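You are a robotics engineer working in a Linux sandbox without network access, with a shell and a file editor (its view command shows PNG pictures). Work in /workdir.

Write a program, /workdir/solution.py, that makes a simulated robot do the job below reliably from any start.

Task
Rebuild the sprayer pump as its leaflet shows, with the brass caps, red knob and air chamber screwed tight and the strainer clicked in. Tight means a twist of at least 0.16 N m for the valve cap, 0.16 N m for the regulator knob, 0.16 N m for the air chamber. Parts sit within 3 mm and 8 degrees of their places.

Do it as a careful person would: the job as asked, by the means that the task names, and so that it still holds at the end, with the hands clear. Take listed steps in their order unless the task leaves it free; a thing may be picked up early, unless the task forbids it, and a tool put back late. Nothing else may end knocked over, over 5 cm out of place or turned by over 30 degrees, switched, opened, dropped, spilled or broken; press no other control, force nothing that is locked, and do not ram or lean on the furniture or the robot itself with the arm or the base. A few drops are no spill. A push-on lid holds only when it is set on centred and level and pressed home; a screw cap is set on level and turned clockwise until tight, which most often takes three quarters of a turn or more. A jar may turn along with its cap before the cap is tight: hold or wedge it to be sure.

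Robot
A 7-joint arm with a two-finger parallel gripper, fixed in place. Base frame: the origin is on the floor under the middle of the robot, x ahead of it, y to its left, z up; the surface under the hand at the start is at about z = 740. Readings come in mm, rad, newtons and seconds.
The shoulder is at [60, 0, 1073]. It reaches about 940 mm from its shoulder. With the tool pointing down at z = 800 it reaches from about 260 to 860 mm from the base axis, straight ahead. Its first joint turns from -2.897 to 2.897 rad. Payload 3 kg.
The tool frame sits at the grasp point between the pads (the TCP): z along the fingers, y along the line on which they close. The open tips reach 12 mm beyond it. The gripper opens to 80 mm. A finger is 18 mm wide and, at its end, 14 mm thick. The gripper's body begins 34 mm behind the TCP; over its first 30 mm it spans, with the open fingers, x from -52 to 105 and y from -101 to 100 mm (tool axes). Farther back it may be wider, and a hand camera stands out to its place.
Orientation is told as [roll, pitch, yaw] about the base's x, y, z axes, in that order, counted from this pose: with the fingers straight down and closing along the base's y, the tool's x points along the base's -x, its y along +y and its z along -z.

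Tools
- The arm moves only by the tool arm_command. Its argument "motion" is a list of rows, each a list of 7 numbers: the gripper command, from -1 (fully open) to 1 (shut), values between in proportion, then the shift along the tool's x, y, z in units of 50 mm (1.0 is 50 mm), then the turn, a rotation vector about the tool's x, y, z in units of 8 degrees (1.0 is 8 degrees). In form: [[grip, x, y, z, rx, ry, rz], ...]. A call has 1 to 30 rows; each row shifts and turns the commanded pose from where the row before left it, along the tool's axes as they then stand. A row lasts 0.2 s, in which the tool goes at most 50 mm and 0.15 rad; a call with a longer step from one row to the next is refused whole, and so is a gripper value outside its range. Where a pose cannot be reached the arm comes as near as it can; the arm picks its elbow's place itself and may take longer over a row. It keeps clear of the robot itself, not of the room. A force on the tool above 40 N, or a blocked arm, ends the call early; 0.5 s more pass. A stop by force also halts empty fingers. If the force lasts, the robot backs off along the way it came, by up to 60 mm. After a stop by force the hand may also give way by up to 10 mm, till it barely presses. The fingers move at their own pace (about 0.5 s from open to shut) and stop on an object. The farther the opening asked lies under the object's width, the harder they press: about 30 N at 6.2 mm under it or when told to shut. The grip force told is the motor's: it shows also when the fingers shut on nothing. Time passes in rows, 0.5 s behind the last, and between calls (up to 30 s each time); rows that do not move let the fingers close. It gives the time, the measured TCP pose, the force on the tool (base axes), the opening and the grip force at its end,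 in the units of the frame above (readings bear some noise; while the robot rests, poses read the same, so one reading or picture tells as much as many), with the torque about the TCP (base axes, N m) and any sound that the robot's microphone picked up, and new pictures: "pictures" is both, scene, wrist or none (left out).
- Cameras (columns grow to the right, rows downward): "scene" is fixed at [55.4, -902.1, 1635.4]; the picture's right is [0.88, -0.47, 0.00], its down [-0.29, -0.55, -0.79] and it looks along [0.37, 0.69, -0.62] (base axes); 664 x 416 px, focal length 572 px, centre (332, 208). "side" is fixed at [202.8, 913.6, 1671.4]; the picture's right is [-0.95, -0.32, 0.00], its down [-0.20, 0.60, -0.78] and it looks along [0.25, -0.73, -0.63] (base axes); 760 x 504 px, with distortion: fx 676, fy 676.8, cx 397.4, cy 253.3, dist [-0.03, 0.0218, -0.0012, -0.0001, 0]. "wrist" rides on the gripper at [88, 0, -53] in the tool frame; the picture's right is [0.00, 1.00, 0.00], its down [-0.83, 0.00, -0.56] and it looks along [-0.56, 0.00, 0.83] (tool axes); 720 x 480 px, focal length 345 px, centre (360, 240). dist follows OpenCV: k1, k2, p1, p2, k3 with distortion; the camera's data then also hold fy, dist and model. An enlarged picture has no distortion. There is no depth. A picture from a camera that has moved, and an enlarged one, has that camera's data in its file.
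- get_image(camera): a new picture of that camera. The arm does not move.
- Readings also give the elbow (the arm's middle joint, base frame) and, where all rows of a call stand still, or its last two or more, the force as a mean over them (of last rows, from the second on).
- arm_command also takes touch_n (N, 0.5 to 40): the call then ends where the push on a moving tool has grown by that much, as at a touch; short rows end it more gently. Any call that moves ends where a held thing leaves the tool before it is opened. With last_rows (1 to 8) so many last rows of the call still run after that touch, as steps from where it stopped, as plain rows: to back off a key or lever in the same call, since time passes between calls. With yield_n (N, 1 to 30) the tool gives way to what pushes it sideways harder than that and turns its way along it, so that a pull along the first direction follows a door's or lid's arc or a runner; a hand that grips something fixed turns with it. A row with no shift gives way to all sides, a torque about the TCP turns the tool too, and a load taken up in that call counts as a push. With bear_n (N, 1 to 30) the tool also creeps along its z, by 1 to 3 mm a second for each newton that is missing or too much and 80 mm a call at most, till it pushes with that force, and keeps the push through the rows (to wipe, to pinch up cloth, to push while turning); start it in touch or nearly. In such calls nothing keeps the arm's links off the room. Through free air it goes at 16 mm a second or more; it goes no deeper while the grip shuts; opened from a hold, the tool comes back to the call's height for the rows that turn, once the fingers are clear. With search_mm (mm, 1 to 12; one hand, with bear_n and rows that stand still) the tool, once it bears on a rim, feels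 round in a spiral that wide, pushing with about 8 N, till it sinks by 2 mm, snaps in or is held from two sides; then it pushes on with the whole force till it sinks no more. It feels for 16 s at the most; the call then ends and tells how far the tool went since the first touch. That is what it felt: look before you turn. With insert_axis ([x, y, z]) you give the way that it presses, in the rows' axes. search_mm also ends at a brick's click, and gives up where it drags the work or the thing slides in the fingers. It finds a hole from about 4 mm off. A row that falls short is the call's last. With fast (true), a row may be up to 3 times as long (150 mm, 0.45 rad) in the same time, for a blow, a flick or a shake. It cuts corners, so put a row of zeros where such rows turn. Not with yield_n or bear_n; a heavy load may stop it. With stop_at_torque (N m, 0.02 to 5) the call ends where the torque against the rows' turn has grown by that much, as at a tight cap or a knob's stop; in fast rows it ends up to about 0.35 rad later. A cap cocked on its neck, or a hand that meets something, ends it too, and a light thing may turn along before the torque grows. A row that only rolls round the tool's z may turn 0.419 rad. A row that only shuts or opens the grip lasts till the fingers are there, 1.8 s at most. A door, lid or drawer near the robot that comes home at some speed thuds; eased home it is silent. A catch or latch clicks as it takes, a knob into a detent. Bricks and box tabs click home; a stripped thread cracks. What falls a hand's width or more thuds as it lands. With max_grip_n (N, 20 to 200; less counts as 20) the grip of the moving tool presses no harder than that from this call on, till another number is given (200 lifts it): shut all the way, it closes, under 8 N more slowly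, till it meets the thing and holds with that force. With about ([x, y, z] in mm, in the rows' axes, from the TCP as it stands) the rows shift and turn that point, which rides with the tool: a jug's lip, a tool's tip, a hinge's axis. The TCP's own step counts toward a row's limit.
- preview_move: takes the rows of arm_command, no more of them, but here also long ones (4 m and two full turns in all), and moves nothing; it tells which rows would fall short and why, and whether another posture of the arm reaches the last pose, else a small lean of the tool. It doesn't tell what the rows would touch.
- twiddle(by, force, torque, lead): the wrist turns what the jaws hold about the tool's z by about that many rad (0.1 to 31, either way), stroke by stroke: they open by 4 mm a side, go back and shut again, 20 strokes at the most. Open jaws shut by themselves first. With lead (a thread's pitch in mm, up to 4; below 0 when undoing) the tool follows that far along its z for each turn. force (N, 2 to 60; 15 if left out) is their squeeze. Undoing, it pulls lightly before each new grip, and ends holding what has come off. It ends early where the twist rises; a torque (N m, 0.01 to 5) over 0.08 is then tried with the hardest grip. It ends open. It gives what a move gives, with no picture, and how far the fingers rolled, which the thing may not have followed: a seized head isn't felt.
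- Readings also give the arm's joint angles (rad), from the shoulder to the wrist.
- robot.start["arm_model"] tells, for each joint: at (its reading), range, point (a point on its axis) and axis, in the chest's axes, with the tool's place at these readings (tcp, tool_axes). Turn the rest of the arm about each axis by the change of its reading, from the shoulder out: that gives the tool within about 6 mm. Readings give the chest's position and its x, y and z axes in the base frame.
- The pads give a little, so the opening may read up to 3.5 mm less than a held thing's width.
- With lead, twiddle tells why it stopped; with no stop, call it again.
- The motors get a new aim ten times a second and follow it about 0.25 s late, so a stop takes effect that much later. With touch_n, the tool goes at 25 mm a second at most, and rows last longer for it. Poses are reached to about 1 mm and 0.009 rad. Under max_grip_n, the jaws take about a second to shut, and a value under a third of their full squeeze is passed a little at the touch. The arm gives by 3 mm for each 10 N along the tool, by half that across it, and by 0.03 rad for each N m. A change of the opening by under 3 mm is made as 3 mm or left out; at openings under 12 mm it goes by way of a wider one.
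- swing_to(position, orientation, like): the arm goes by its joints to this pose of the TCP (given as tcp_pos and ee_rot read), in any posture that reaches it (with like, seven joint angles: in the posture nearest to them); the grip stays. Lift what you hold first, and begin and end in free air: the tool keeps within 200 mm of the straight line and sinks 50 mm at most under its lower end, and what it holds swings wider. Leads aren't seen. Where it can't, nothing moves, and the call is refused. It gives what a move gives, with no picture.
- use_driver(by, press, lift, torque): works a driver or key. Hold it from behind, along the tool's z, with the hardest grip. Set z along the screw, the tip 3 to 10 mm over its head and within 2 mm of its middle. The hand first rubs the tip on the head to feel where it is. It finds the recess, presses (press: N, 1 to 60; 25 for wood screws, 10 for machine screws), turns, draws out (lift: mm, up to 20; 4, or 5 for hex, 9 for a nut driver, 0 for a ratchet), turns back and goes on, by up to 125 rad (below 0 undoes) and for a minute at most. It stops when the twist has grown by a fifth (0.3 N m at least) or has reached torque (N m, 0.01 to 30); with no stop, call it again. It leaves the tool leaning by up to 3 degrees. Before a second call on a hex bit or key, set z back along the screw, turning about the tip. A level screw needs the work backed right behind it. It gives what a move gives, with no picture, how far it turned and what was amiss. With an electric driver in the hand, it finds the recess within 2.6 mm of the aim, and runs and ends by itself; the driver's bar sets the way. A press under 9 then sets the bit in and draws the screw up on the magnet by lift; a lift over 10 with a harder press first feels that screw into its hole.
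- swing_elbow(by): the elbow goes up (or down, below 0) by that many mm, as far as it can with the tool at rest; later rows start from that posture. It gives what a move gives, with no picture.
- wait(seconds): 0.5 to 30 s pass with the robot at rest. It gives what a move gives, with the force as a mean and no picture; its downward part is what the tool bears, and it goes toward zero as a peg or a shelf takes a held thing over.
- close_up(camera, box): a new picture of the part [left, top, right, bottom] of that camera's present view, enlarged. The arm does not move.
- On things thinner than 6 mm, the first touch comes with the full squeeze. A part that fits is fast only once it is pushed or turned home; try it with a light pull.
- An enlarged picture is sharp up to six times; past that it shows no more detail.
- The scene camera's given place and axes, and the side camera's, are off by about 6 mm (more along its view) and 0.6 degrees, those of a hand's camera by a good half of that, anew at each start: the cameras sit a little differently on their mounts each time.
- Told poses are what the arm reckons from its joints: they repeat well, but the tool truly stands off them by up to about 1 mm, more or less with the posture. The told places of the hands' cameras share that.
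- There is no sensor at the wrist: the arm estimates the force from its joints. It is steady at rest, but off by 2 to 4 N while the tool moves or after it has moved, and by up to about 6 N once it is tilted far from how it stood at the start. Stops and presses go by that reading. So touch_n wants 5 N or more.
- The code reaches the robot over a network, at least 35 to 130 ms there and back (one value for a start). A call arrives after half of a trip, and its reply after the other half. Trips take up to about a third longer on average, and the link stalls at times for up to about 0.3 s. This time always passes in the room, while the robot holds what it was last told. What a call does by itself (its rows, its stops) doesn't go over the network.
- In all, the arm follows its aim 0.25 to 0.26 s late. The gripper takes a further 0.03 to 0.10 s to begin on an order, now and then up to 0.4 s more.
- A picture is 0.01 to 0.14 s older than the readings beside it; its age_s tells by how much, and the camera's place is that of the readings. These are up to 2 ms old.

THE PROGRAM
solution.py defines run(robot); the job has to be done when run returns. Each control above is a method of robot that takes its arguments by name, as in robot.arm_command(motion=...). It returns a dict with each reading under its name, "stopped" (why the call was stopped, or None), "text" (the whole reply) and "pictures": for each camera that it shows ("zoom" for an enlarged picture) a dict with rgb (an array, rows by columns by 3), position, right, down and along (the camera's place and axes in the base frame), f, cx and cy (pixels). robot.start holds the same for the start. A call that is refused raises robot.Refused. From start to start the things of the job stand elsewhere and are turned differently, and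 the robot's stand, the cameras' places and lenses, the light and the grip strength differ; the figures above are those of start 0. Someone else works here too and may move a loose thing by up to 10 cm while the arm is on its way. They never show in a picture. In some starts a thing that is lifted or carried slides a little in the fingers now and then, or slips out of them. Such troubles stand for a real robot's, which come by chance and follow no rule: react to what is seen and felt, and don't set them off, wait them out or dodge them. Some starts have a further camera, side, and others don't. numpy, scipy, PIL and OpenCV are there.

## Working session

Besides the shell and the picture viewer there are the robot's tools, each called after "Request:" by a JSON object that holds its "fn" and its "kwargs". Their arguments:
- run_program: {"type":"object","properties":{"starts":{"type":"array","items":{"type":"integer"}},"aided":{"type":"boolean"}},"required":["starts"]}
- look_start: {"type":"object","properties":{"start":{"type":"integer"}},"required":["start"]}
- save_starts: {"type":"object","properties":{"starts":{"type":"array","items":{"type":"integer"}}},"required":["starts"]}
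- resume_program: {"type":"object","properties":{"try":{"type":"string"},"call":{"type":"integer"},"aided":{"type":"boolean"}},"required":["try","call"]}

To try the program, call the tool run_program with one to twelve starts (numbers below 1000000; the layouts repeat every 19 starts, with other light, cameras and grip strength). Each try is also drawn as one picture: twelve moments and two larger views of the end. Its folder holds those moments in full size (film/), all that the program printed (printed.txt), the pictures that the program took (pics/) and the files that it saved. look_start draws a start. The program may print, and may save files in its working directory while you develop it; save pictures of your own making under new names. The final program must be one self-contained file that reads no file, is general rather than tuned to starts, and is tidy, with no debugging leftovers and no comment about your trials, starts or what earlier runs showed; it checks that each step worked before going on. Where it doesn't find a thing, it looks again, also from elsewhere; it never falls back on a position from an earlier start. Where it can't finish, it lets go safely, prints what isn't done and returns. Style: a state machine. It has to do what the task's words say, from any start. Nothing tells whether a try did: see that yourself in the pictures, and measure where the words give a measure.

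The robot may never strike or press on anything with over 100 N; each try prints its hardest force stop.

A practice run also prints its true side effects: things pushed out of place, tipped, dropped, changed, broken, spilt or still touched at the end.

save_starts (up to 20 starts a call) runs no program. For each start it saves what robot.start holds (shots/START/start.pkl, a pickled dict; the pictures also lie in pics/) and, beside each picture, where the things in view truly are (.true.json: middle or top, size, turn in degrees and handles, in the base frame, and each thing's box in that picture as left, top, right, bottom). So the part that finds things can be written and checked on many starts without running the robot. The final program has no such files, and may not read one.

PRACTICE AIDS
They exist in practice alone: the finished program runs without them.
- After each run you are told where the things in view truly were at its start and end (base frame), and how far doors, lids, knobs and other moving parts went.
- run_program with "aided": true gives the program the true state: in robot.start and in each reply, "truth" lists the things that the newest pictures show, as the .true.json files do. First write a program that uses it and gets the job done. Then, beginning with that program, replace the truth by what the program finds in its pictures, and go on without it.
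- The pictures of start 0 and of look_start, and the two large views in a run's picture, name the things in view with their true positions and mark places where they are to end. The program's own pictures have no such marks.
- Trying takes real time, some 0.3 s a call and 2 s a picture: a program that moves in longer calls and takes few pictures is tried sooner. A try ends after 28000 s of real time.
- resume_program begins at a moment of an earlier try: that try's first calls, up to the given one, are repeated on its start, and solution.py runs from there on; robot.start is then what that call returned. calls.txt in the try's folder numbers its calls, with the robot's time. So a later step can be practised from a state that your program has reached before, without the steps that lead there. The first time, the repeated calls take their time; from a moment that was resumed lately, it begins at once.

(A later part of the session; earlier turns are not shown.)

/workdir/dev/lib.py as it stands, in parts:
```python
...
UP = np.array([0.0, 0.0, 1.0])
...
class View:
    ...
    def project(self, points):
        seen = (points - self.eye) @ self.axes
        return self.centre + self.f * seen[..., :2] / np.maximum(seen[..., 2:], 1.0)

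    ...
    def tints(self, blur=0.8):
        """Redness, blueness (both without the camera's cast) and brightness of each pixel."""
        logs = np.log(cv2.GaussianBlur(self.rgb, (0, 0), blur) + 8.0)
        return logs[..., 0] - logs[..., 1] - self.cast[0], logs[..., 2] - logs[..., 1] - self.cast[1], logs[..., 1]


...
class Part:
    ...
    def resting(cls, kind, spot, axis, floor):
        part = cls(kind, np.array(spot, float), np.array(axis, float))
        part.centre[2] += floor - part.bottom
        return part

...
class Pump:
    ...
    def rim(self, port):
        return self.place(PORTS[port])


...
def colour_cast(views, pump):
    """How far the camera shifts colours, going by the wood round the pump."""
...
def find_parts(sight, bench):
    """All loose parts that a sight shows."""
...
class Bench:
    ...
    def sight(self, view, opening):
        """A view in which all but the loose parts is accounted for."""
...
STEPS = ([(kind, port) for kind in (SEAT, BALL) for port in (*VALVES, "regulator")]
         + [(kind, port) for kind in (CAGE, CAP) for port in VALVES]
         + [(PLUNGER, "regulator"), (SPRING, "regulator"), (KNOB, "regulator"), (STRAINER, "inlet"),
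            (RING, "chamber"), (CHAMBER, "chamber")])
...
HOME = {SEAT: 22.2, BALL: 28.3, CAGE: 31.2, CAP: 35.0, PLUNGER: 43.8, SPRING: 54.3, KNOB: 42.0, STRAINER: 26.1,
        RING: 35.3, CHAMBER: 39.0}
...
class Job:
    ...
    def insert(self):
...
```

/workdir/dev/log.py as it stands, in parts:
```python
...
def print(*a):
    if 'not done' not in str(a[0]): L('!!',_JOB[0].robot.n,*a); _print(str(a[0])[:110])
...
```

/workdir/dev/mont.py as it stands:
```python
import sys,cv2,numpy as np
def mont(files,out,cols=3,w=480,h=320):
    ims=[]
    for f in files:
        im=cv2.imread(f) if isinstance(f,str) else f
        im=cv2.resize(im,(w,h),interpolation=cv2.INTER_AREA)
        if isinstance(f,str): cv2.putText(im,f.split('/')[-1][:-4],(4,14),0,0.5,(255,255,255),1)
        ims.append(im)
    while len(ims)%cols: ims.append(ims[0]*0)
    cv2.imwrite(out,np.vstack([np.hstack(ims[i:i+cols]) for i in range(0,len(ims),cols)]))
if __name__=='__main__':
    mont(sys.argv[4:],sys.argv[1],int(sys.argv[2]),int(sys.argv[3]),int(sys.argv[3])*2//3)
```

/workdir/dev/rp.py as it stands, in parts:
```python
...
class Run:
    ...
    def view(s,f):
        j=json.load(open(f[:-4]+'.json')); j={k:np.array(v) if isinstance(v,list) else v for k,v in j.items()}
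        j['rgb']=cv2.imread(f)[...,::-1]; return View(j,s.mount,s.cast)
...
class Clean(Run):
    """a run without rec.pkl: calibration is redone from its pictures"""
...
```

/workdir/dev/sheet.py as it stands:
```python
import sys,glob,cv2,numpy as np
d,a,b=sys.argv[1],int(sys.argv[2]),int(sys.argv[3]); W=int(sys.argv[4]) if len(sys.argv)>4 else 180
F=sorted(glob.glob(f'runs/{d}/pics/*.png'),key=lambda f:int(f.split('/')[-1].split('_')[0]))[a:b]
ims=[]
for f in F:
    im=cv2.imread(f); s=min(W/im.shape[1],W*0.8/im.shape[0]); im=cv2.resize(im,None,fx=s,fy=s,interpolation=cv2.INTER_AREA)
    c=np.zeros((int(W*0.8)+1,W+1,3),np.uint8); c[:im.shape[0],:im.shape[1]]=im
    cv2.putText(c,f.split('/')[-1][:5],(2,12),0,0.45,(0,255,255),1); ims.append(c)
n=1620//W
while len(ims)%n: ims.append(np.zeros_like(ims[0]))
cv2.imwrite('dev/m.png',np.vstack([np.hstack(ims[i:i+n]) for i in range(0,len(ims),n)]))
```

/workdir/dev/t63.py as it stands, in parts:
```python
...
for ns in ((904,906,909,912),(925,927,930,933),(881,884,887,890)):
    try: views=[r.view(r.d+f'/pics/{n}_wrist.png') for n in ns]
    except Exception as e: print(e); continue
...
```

Request:
{"fn": "resume_program", "kwargs": {"try": "072_start141", "call": 841, "aided": true}}

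```text
start 141: the program ran to its end; ended at 2960 s after 796 calls; force stops 0; side effects: none; picture: runs/085_start141/film.png
truly, at the start (base frame, mm): valve seat middle [575.0, 302.0, 744.0], turned 104.0 degrees; valve ball middle [511.0, -45.0, 748.0], turned 85.0 degrees; valve seat middle [696.0, 333.0, 744.0], turned -82.0 degrees; valve ball middle [539.0, 23.0, 748.0], turned 8.0 degrees; valve seat middle [543.0, 85.0, 744.0], turned 33.0 degrees; valve ball middle [712.0, 228.0, 748.0], turned 95.0 degrees; valve seat middle [505.0, 315.0, 744.0], turned -68.0 degrees; valve ball middle [538.0, 130.0, 748.0], turned 11.0 degrees; valve cage middle [590.0, 181.0, 751.0], turned -85.0 degrees; valve cage middle [401.0, 241.0, 751.0], turned 20.0 degrees; valve cage middle [738.0, 151.0, 751.0], turned 20.0 degrees; regulator plunger middle [504.0, 215.0, 754.0], turned -74.0 degrees; regulator spring middle [874.0, 210.0, 751.0], turned -172.0 degrees; sealing ring middle [680.0, -235.0, 757.0], turned -90.0 degrees; valve cap middle [776.0, 81.0, 751.0], turned 49.0 degrees; valve cap middle [606.0, -289.0, 751.0], turned -112.0 degrees
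truly, at the end (base frame, mm): sealing ring middle [698.0, -60.0, 777.0], turned -11.0 degrees; valve cap middle [630.0, 4.0, 786.0], turned 43.0 degrees; valve cap middle [630.0, -60.0, 786.0], turned -120.0 degrees; valve cap middle [630.0, -124.0, 786.0], turned -141.0 degrees; regulator knob middle [698.0, 12.0, 802.0], turned 153.0 degrees; air chamber middle [724.0, -330.0, 762.0], turned 167.0 degrees; inlet strainer middle [698.0, -132.0, 792.0], turned -85.0 degrees; sprayer pump leaflet middle [924.0, -60.0, 873.0], turned -90.0 degrees
INSERT: the part has slipped out of the fingers
the sealing ring is not at its port
INSERT: the part has slipped out of the fingers
the sealing ring is not at its port
the fingers hold no sealing ring
INSERT: the part has slipped out of the fingers
the sealing ring is not home
INSERT: the part has slipped out of the fingers
PUT_DOWN: the part has slipped out of the fingers
INSERT: the part has slipped out of the fingers
the sealing ring is not home
INSERT: the part has slipped out of the fingers
the sealing ring is not home
INSERT: the part has slipped out of the fingers
the fingers hold no sealing ring
the air chamber is not where it was
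the air chamber is not where it was
CHOOSE: no air chamber is in sight
the air chamber is not at its port
the air chamber is not where it was
the air chamber is not where it was
the air chamber is not where it was
CHOOSE: no air chamber is in sight
the air chamber is not at its port
```

```bash
cd /workdir && grep -E "INJECT|!!|seized|limit|search|touch | down |TURNS|tight" runs/085_start141/log.txt | grep -v "INSERT: the part has slipped" | cut -c1-130
```

```text
1567s #10 ring search (1600,[4,22,24]) truth[([3,25,27],12)]
1601s #19 ring seized z794.3 o5.8 F[0.0,0.0,-0.0]
1610s #25 ring down o5.8 fit[1.6,1.0] 0.43 sh0.42 co0.73 truth([0.4,-0.6,-0.5],13)
INJECT #60 [0.0,3.0,0.0]
!! 70 the sealing ring is not at its port
1697s #84 ring search (1267,[-12,18,34]) truth[([-9,17,40],68)]
1722s #93 ring seized z811.4 o5.3 F[-0.0,1.0,0.0]
1731s #99 ring down o5.2 fit[0.1,0.0] 0.13 sh0.58 co0.67 truth([-0.3,3.4,-2.7],76)
INJECT #126 [-0.0,-3.0,0.0]
!! 136 the sealing ring is not at its port
1805s #150 ring search (1104,[-0,-6,38]) truth[([-2,-5,45],49)]
!! 157 the fingers hold no sealing ring
1847s #171 ring search (1330,[-5,13,31]) truth[([-2,13,36],44)]
1876s #180 ring seized z803.3 o4.8 F[0.0,1.0,0.0]
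1885s #186 ring down o3.0 fit[-0.0,-0.0] 0.05 sh0.42 co0.56 truth([0.5,4.6,3.5],29)
INJECT #213 [3.0,-0.0,0.0]
!! 223 the sealing ring is not home
1959s #237 ring search (1149,[17,-14,34]) truth[([16,-13,38],56)]
1986s #246 ring seized z805.7 o6.0 F[-1.0,0.0,-0.0]
1995s #252 ring down o6.0 fit[0.6,0.6] 0.04 sh0.17 co0.50 truth([4.7,-4.1,-0.7],58)
INJECT #279 [-2.0,-68.0,0.0]
2058s #296 ring search (674,[-1,-68,30]) truth[([-4,-70,37],52)]
2081s #304 ring seized z806.6 o2.8 F[-1.0,2.0,0.0]
2090s #310 ring down o2.8 fit[-0.0,-0.1] 0.04 sh0.62 co0.56 truth([0.7,5.7,0.5],72)
!! 311 PUT_DOWN: the part has slipped out of the fingers
INJECT #335 [0.0,4.0,0.0]
!! 345 the sealing ring is not home
2162s #359 ring search (1147,[2,4,42]) truth[([1,5,47],32)]
2193s #368 ring seized z805.6 o6.0 F[-1.0,2.0,0.0]
2201s #374 ring down o5.9 fit[-0.2,-0.1] 0.17 sh0.52 co0.67 truth([-1.1,-0.0,-0.5],6)
INJECT #404 [15.0,-25.0,0.0]
!! 414 the sealing ring is not home
2278s #428 ring search (1146,[22,-15,33]) truth[([22,-12,39],48)]
2306s #437 ring seized z819.2 o5.0 F[-1.0,2.0,-1.0]
2315s #443 ring down o5.0 fit[-0.7,-0.2] 0.50 sh0.65 co0.90 truth([0.1,0.6,-0.0],53)
INJECT #470 [14.0,25.0,0.0]
2377s #487 ring search (1459,[7,24,24]) truth[([7,26,27],12)]
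!! 493 the fingers hold no sealing ring
2427s #507 ring search (1426,[8,24,24]) truth[([7,26,27],12)]
2460s #516 ring seized z795.0 o6.2 F[-2.0,3.0,-0.0]
2470s #522 ring down o6.2 fit[-1.3,-0.8] 0.81 sh0.44 co0.73 truth([-0.7,0.1,-0.7],14)
2548s #572 cap tight True z793.0 o36.1 F[-1.0,-1.0,1.0] twist 0.27
2556s #578 cap touch 0.5 z809.6 o0.0 F[-2.0,1.0,4.0]
2582s #589 cap tight True z793.1 o35.8 F[-3.0,1.0,2.0] twist 0.26
2591s #595 cap touch 0.4 z809.5 o0.0 F[-1.0,3.0,4.0]
2626s #607 cap tight True z793.7 o35.8 F[1.0,0.0,-0.0] twist 0.34
2635s #613 cap touch 0.4 z809.5 o0.0 F[-4.0,-2.0,5.0]
2658s #622 knob tight True z810.7 o37.8 F[-0.0,1.0,2.0] twist 0.20
2667s #628 knob touch 0.2 z834.3 o0.0 F[1.0,0.0,5.0]
!! 635 the air chamber is not where it was
!! 649 the air chamber is not where it was
!! 690 CHOOSE: no air chamber is in sight
2794s #698 chamber touch -5.7 z859.5 o0.0 F[-2.0,4.0,3.0]
!! 700 the air chamber is not at its port
2812s #711 chamber search None truth[]
!! 720 the air chamber is not where it was
!! 727 the air chamber is not where it was
!! 741 the air chamber is not where it was
!! 782 CHOOSE: no air chamber is in sight
2955s #790 chamber touch -5.3 z859.9 o0.0 F[-0.0,2.0,2.0]
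!! 792 the air chamber is not at its port
```

```bash
cd /workdir; ls runs/085_start141/pics | grep png | sort -n | tail -75 | tr '\n' ' ' | sed 's/_wrist.png/w/g; s/_zoom.png/z/g'; python dev/sheet.py 085_start141 -72 -54 270; grep -E "^6(2[89]|3[0-9]|4[0-9]) " runs/085_start141/trace.txt | cut -c1-90
```

```text
1416w 1418w 1421w 1424w 1436w 1439z 1448w 1451w 1452z 1455z 1469z 1470z 1481z 1483z 1553w 1554z 1557w 1560w 1562w 1564w 1567w 1568z 1571w 1574w 1576w 1578w 1581w 1583w 1585w 1588w 1591w 1593w 1595w 1597w 1599w 1601w 1603w 1606w 1608w 1610w 1623w 1625w 1628w 1631w 1634w 1636w 1639w 1640z 1643w 1646w 1647z 1650w 1653w 1655w 1657w 1660w 1661z 1664w 1667w 1669w 1671w 1675w 1677w 1679w 1682w 1684w 1686w 1688w 1690w 1692w 1694w 1696w 1699w 1701w 1703w 628 2667.1 arm_command [] [697.9,12.5,834.3] [0.0,0.0,-0.037] o0.0 g19.0 F[0.8,0.3,4.9] T[
629 2668.1 arm_command [] [697.7,12.4,847.3] [0.0,0.0,-0.037] o0.0 g19.6 F[-0.2,1.1,0.1] T
630 2668.9 swing_to ['position','like','orientation'] [697.8,12.5,847.3] [0.0,0.0,-0.037] 
631 2676.3 arm_command [] [652.4,-295.3,847.2] [0.002,0.444,2.681] o60.1 g0.1 F[0.2,-0.8,0
632 2677.9 arm_command [] [687.0,-312.3,847.5] [-0.004,0.601,2.681] o60.1 g0.0 F[-1.0,1.7,
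633 2679.3 swing_to ['position','like','orientation'] [687.3,-312.4,848.5] [-0.005,0.599,2
636 2681.7 arm_command [] [687.0,-312.3,916.0] [-0.004,0.599,2.681] o60.1 g0.0 F[-0.9,-1.0
637 2683.6 arm_command [] [664.5,-301.3,943.5] [0.003,0.299,2.684] o60.1 g0.0 F[1.5,0.7,0.
639 2684.8 arm_command [] [664.7,-301.2,946.7] [0.003,0.301,2.684] o60.1 g0.0 F[0.8,0.6,0.
640 2690.6 arm_command [] [745.8,240.4,1017.1] [0.002,0.0,0.005] o80.0 g0.1 F[-0.3,-0.6,2.
642 2694.3 arm_command [] [747.0,-39.8,1016.9] [0.002,0.0,0.005] o80.0 g0.0 F[-1.1,-0.8,2.
644 2698.3 arm_command [] [748.3,-329.7,1016.1] [0.002,0.0,0.005] o80.0 g0.0 F[-0.3,1.0,0.
646 2706.2 arm_command [] [561.0,-249.4,852.7] [-0.004,0.056,2.684] o60.0 g0.1 F[-0.1,2.0,
647 2708.4 arm_command [] [685.0,-311.6,848.3] [0.0,0.597,2.679] o60.0 g0.1 F[-0.9,2.2,1.7
```

View /workdir/dev/m.png

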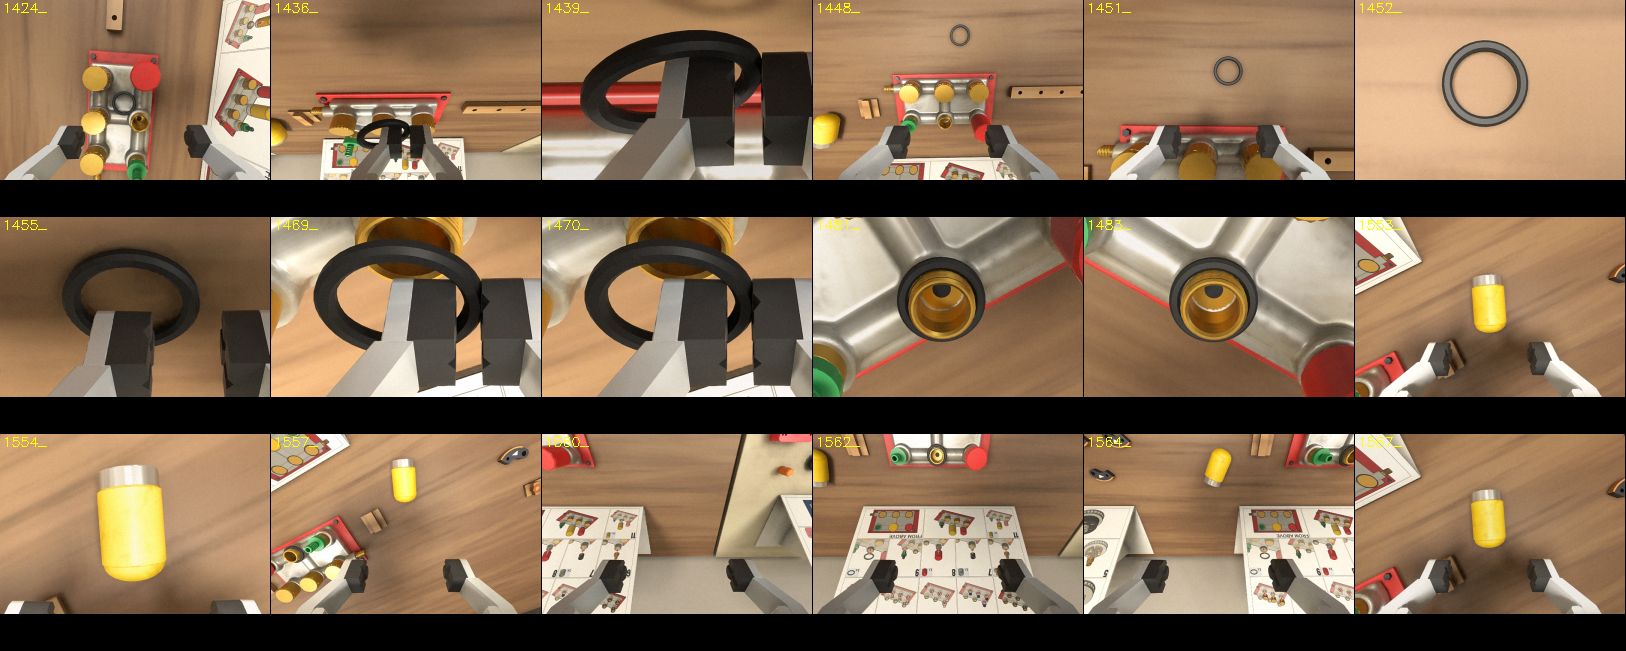

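```bash
cd /workdir && sed -n '/^def likeness/,/^def fit_outline/p' src/45_station.py; sed -n '/def tints/,/^$/p' src/30_view.py; sed -n '/^def colour_cast/,/^$/p' src/40_pump.py
```

```text
def likeness(view):
    """For each colour how much each pixel looks like it, from -1 to 1, judged against the wood near it."""
    red, blue, light = view.tints()
    warmth, yellowness = red - blue, -blue - 1.15 * red
    size = 25.0 * view.scale(view.on_plane(np.array([view.width, view.height]) / 2, TABLE_Z))
    wood = (abs(yellowness) < 0.08) & (abs(warmth - 0.47) < 0.13)
    if wood.mean() > 0.03:
        wood_warmth, light = local_mean(warmth, wood, size), light - local_mean(light, wood, size)
    else:
        wood_warmth, light = 0.5, light - np.median(light)
    every = np.minimum.reduce
    like = {"steel": every([ramp(warmth, wood_warmth - 0.02, wood_warmth - 0.17), ramp(warmth, -0.2, -0.05),
                            ramp(yellowness, 0.3, 0.15)]),
            "blue": every([ramp(blue, -0.1, 0.16), ramp(red, 0.3, 0.0)]),
            "green": every([ramp(red, -0.02, -0.35), ramp(blue, 0.05, -0.15)]),
            "red": every([ramp(red, 0.36, 0.7), ramp(blue, -0.9, -0.5)]),
            "brass": every([ramp(yellowness, 0.12, 0.36), ramp(yellowness, 1.3, 1.0), ramp(red, -0.2, -0.08)]),
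            "yellow": every([ramp(yellowness, 0.4, 0.9), ramp(red, -0.2, -0.08)])}
    like["red"] = np.maximum(like["red"], every([ramp(red + blue, 0.08, 0.24), ramp(red, 0.08, 0.2),
                                                 ramp(light, 0.0, 0.3)]))   # a glare turns it pink
    like["white"] = every([like["steel"], ramp(light, 0.1, 0.5)])
    like["dark"] = every([like["steel"], ramp(light, 0.5, 0.1)])
    like["black"] = every([like["steel"], ramp(light, 0.0, -0.3)])
    like["hollow"] = np.minimum(ramp(light, 0.8, 0.4), 0.8)
    like["mesh"] = np.maximum(like["steel"], like["green"])
    like["gleam"] = np.maximum.reduce([like["brass"], every([ramp(light, 0.4, 0.7), ramp(red, 0.3, 0.15)]),
                                       ramp(view.rgb[..., 1], 215.0, 245.0)])
    return like


class Sight:
    """A view, what its pixels look like, and where other things leave that undecided (likeness 0)."""

    def __init__(self, view, opening):
        self.view, self.like = view, likeness(view)
        self.hidden = np.zeros((view.height, view.width), bool)
        self.vague = {colour: self.hidden.copy() for colour in COLOURS}
        axes = view.told @ CAMERA_AXES.T
        tcp = view.picture["position"] - axes @ CAMERA_AT
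        for shell in finger_shells(opening):
            self.hidden |= self.covered(tcp + shell @ axes.T, 0.7 if shell[:, 2].max() > 0 else 3.0)

    def covered(self, points, margin=0.0):
        """The pixels that a convex thing covers, with a margin in mm."""
        depths = (points - self.view.eye) @ self.view.axes[:, 2] - 5.0
        front, back = points[depths > 0], points[depths <= 0]
        if not len(front):
            return np.zeros_like(self.hidden)
        shares = depths[depths > 0][:, None] / (depths[depths > 0][:, None] - depths[depths <= 0])
        cuts = front[:, None] + shares[..., None] * (back - front[:, None])
        mask = paint(np.zeros(self.hidden.shape, np.uint8), self.view.project(np.vstack([front, *cuts])))
        size = 2 * int(round(min(margin * self.view.scale(points.mean(axis=0)), 20.0))) + 1
        return cv2.dilate(mask, np.ones((size, size), np.uint8)) > 0

    def ignore(self, points, colours=COLOURS, margin=1.5):
        mask = self.covered(points, margin)
        for colour in colours:
            self.vague[colour] |= mask

    def evidence(self, colour):
        return np.where(self.hidden | (self.vague[colour] & (self.like[colour] > -0.5)), 0.0, self.like[colour])

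    def decides(self, pixels, colour):
        columns, rows = np.round(np.clip(pixels, 0, (self.view.width - 1, self.view.height - 1))).astype(int).T
        return self.view.shows(pixels) & ~self.hidden[rows, columns] & ~self.vague[colour][rows, columns]

    def face_of(self, part):
        """Pixels spread over a part's picture, for each of its pieces with its colour."""
        inner = [(colour, [(h, r * share) for h, r in profile[1:-1] for share in (0.75, 0.9)])
                 for colour, profile in part.kind.pieces]
        return [(colour, self.view.project(part.coloured(profile, 12))) for colour, profile in inner]

    def shown_share(self, part):
        return float(np.mean(np.concatenate([self.decides(pixels, colour) for colour, pixels in self.face_of(part)])))

    def colour_share(self, part):
        """The share of a part's picture that has the part's colour."""
        return float(np.mean(np.concatenate([sample(self.like["gleam" if colour == "brass" else colour], pixels) > -0.3
                                             for colour, pixels in self.face_of(part)])))


def resting_axes(kind, upset):
    """The ways in which a kind can rest, each with a weight for how likely that is; upset if one has had a fall."""
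    if kind in (BALL, RING):
        return [(UP, 1.0)]
    turns = np.arange(12 if kind in (SEAT, SPRING, CAGE, CAP, KNOB) else 24) * np.pi / 12
    weight = 1.0 if kind in (STRAINER, CHAMBER) else 0.85 if upset else 0.65
    lying = [(level(turn) * np.cos(kind.lean) + UP * np.sin(kind.lean), weight) for turn in turns]
    return [(UP, 1.0)] + lying + [(-UP, 0.8)] * (upset and kind is CAGE)


def explain_blob(sight, evidence, box, bench):
    """The parts that best account for the colours in a box of a view, best first."""
    view, (left, top, width, height) = sight.view, box
    middle = np.array([left + width / 2, top + height / 2])
    shrink = min(1.0, 1.2 / view.scale(view.on_plane(middle, TABLE_Z)))
    density = (shrink * view.scale(view.on_plane(middle, TABLE_Z))) ** 2
    size = (np.array([width, height]) * shrink + 70 * np.sqrt(density)).astype(int)
    offset = size / 2 - middle * shrink
    warp = np.column_stack([np.eye(2) * shrink, offset])
    inside = np.zeros(size[::-1], bool)
    low = (np.array([left, top]) * shrink + offset).astype(int)
    high = (size / 2 + np.array([width, height]) * shrink / 2).astype(int)
    inside[low[1] - 2:high[1] + 3, low[0] - 2:high[0] + 3] = True
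    maps = {colour: cv2.warpAffine(image, warp, tuple(map(int, size))) for colour, image in evidence.items()}
    maps = {colour: np.where(inside, image, np.minimum(image, 0.0)) for colour, image in maps.items()}

    guesses = []
    for kind in bench.unfitted():
        main = max(kind.pieces, key=lambda piece: max(r for _, r in piece[1]))[0]
        shown = maps[main] if main != "brass" else maps["gleam"]
        if np.sum(shown > 0) / density < 0.5 * (kind.core * kind.radius) ** 2:
            continue
        for axis, weight in resting_axes(kind, kind in bench.upset):
            part = Part.resting(kind, view.on_plane(middle, TABLE_Z + kind.radius), axis, TABLE_Z)
            layers = [(colour, view.project(points) * shrink) for colour, points in part.layers(view.eye)]
            every = np.vstack([pixels for _, pixels in layers])
            corner = every.min(axis=0)
            labels = np.zeros((every.max(axis=0) - corner + 2).astype(int)[::-1], np.uint8)
            if np.any(np.array(labels.shape[::-1]) >= size):
                continue
            for colour, pixels in layers:
                paint(labels, pixels - corner, 99 if colour == "any" else COLOURS.index(colour) + 1)
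            masks = {COLOURS[label - 1]: (labels == label).astype(np.float32)
                     for label in np.unique(labels) if 0 < label < 99}
            weight *= 1.2 if "dark" in masks else 1.0
            guesses.append((part, weight, masks, labels > 0, view.project(part.centre) * shrink - corner))

    found = []
    while guesses and len(found) < 6:
        leaders, alive = {}, []
        for guess in guesses:
            part, weight, masks, cover, anchor = guess
            scores = sum(cv2.matchTemplate(maps[colour], mask, cv2.TM_CCORR) for colour, mask in masks.items())
            _, score, _, place = cv2.minMaxLoc(scores)
            match = score / sum(mask.sum() for mask in masks.values())
            if match > 0.3:
                alive.append(guess)
                entry = (weight * match ** 1.5 * cover.sum(), match, place, guess)
                group = part.kind, round(part.axis[2])
                leaders[group] = max(leaders.get(group, entry), entry, key=lambda e: e[0])
        guesses, finalists = alive, []
        for score, match, place, (part, _, _, cover, anchor) in sorted(leaders.values(), key=lambda e: -e[0])[:3]:
            pixel, rise = (place + anchor - offset) / shrink, part.centre[2] - TABLE_Z
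            part = replace(part, centre=view.on_plane(pixel, bench.floor_at(view, pixel, rise) + rise))
            part, agree = fit_resting(part, [sight])
            finalists.append((score * (0.3 + agree), replace(part, match=float(np.sqrt(match * agree))), place, cover))
        if not finalists:
            break
        _, part, (x, y), cover = max(finalists, key=lambda entry: entry[0])
        found.append(part)
        taken = np.zeros(inside.shape, np.uint8)
        taken[y:y + cover.shape[0], x:x + cover.shape[1]] = cover
        rim = cv2.dilate(taken, np.ones((3, 3), np.uint8)) > 0
        maps = {colour: np.where(rim, np.where(taken, -0.4, 0.0), image).astype(np.float32)
                for colour, image in maps.items()}
    return found


def find_parts(sight, bench):
    """All loose parts that a sight shows."""
    evidence = {colour: sight.evidence(colour).astype(np.float32) for colour in COLOURS}
    coloured = (np.max([evidence[colour] for colour in COLOURS if colour != "hollow"], axis=0) > 0.2).astype(np.uint8)
    coloured = cv2.morphologyEx(coloured, cv2.MORPH_CLOSE, np.ones((3, 3)))
    count, _, stats, middles = cv2.connectedComponentsWithStats(coloured)
    found, view = [], sight.view
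    for box, middle in zip(stats[1:count], middles[1:count]):
        scale = view.scale(view.on_plane(middle, TABLE_Z))
        if scale > 0.5 and box[4] / scale ** 2 > 60.0 and max(box[2:4]) / scale < 250.0:
            found += explain_blob(sight, evidence, box[:4], bench)
    return found


def fit_outline(part, sights, shifts, turns=(), reaches=(3.0, 1.5, 1.0), spread=4.0):
    def tints(self, blur=0.8):
        """Redness, blueness (both without the camera's cast) and brightness of each pixel."""
        logs = np.log(cv2.GaussianBlur(self.rgb, (0, 0), blur) + 8.0)
        return logs[..., 0] - logs[..., 1] - self.cast[0], logs[..., 2] - logs[..., 1] - self.cast[1], logs[..., 1]

def colour_cast(views, pump):
    """How far the camera shifts colours, going by the wood round the pump."""
    shifts = []
    for view in views:
        x, y, _ = np.moveaxis(pump.local(view.on_plane(view.grid(), TABLE_Z)), -1, 0)
        shift = np.stack(view.tints()[:2], axis=-1) + view.cast - WOOD_TINT
        table = (np.hypot(x, y) > 140.0) & (abs(x + 110.0) < 220.0) & (abs(y) < 380.0)
        shifts.append(shift[table & np.all(abs(shift) < (0.15, 0.2), axis=-1)])
    return np.median(np.vstack(shifts), axis=0)
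```

```bash
cd /workdir && cat > dev/t64.py <<'E'
import sys,time; sys.path.insert(0,'dev')
from rp import *
r=Clean('072_start141'); b=r.bench; pump=b.pump; print(r.cast)
b.fitted=[Part.resting(k,pump.rim(p),UP,pump.origin[2]+HOME[k]) for k,p in STEPS[:-1]]
own=[f for f in r.files if '/000_' not in f]; c=r.cast; r.cast=np.zeros(2); print(colour_cast([r.view(f) for f in own[1:8:2]],pump)); r.cast=c
for n in ('1553_wrist','1554_zoom','1557_wrist','1564_wrist','1567_wrist','1568_zoom','1640_zoom','1647_zoom'):
    v=r.view(f'runs/085_start141/pics/{n}.png'); S=b.sight(v,60.0); x,y=v.project(np.array([716,-328,783.])).astype(int)
    P=[p for p in find_parts(S,b)]
    print(n,v.rgb[y-2:y+3,x-2:x+3].mean((0,1)).round(),[round(float(t[y,x]),2) for t in v.tints()],{k:round(float(S.like[k][y,x]),1) for k in ('yellow','brass')},[(p.kind.name,p.centre.round(),round(p.match,2)) for p in P])
E
timeout 300 python dev/t64.py | cut -c1-260
```

```text
[ 0.00854231 -0.00849243]
[ 0.00863815 -0.00927397]
1553_wrist [254. 251. 148.] [0.0, -0.49, 5.56] {'yellow': -0.7, 'brass': 1.0} [('air chamber', array([ 724., -330.,  762.]), 0.71)]
1554_zoom [252. 248. 204.] [0.0, -0.19, 5.55] {'yellow': -1.0, 'brass': -0.5} []
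1557_wrist [254. 254. 168.] [-0.01, -0.37, 5.57] {'yellow': -1.0, 'brass': 1.0} [('air chamber', array([ 724., -330.,  762.]), 0.62)]
1564_wrist [255. 232.  99.] [0.08, -0.79, 5.49] {'yellow': 0.2, 'brass': 1.0} [('air chamber', array([ 724., -331.,  762.]), 0.84)]
1567_wrist [244. 227. 131.] [0.06, -0.52, 5.47] {'yellow': -0.8, 'brass': 1.0} [('air chamber', array([ 724., -330.,  762.]), 0.66)]
1568_zoom [246. 241. 192.] [0.01, -0.21, 5.51] {'yellow': -1.0, 'brass': -0.4} []
1640_zoom [254. 254. 200.] [-0.01, -0.22, 5.57] {'yellow': -1.0, 'brass': -0.0} []
1647_zoom [253. 249. 171.] [0.01, -0.35, 5.55] {'yellow': -1.0, 'brass': 0.9} []
```

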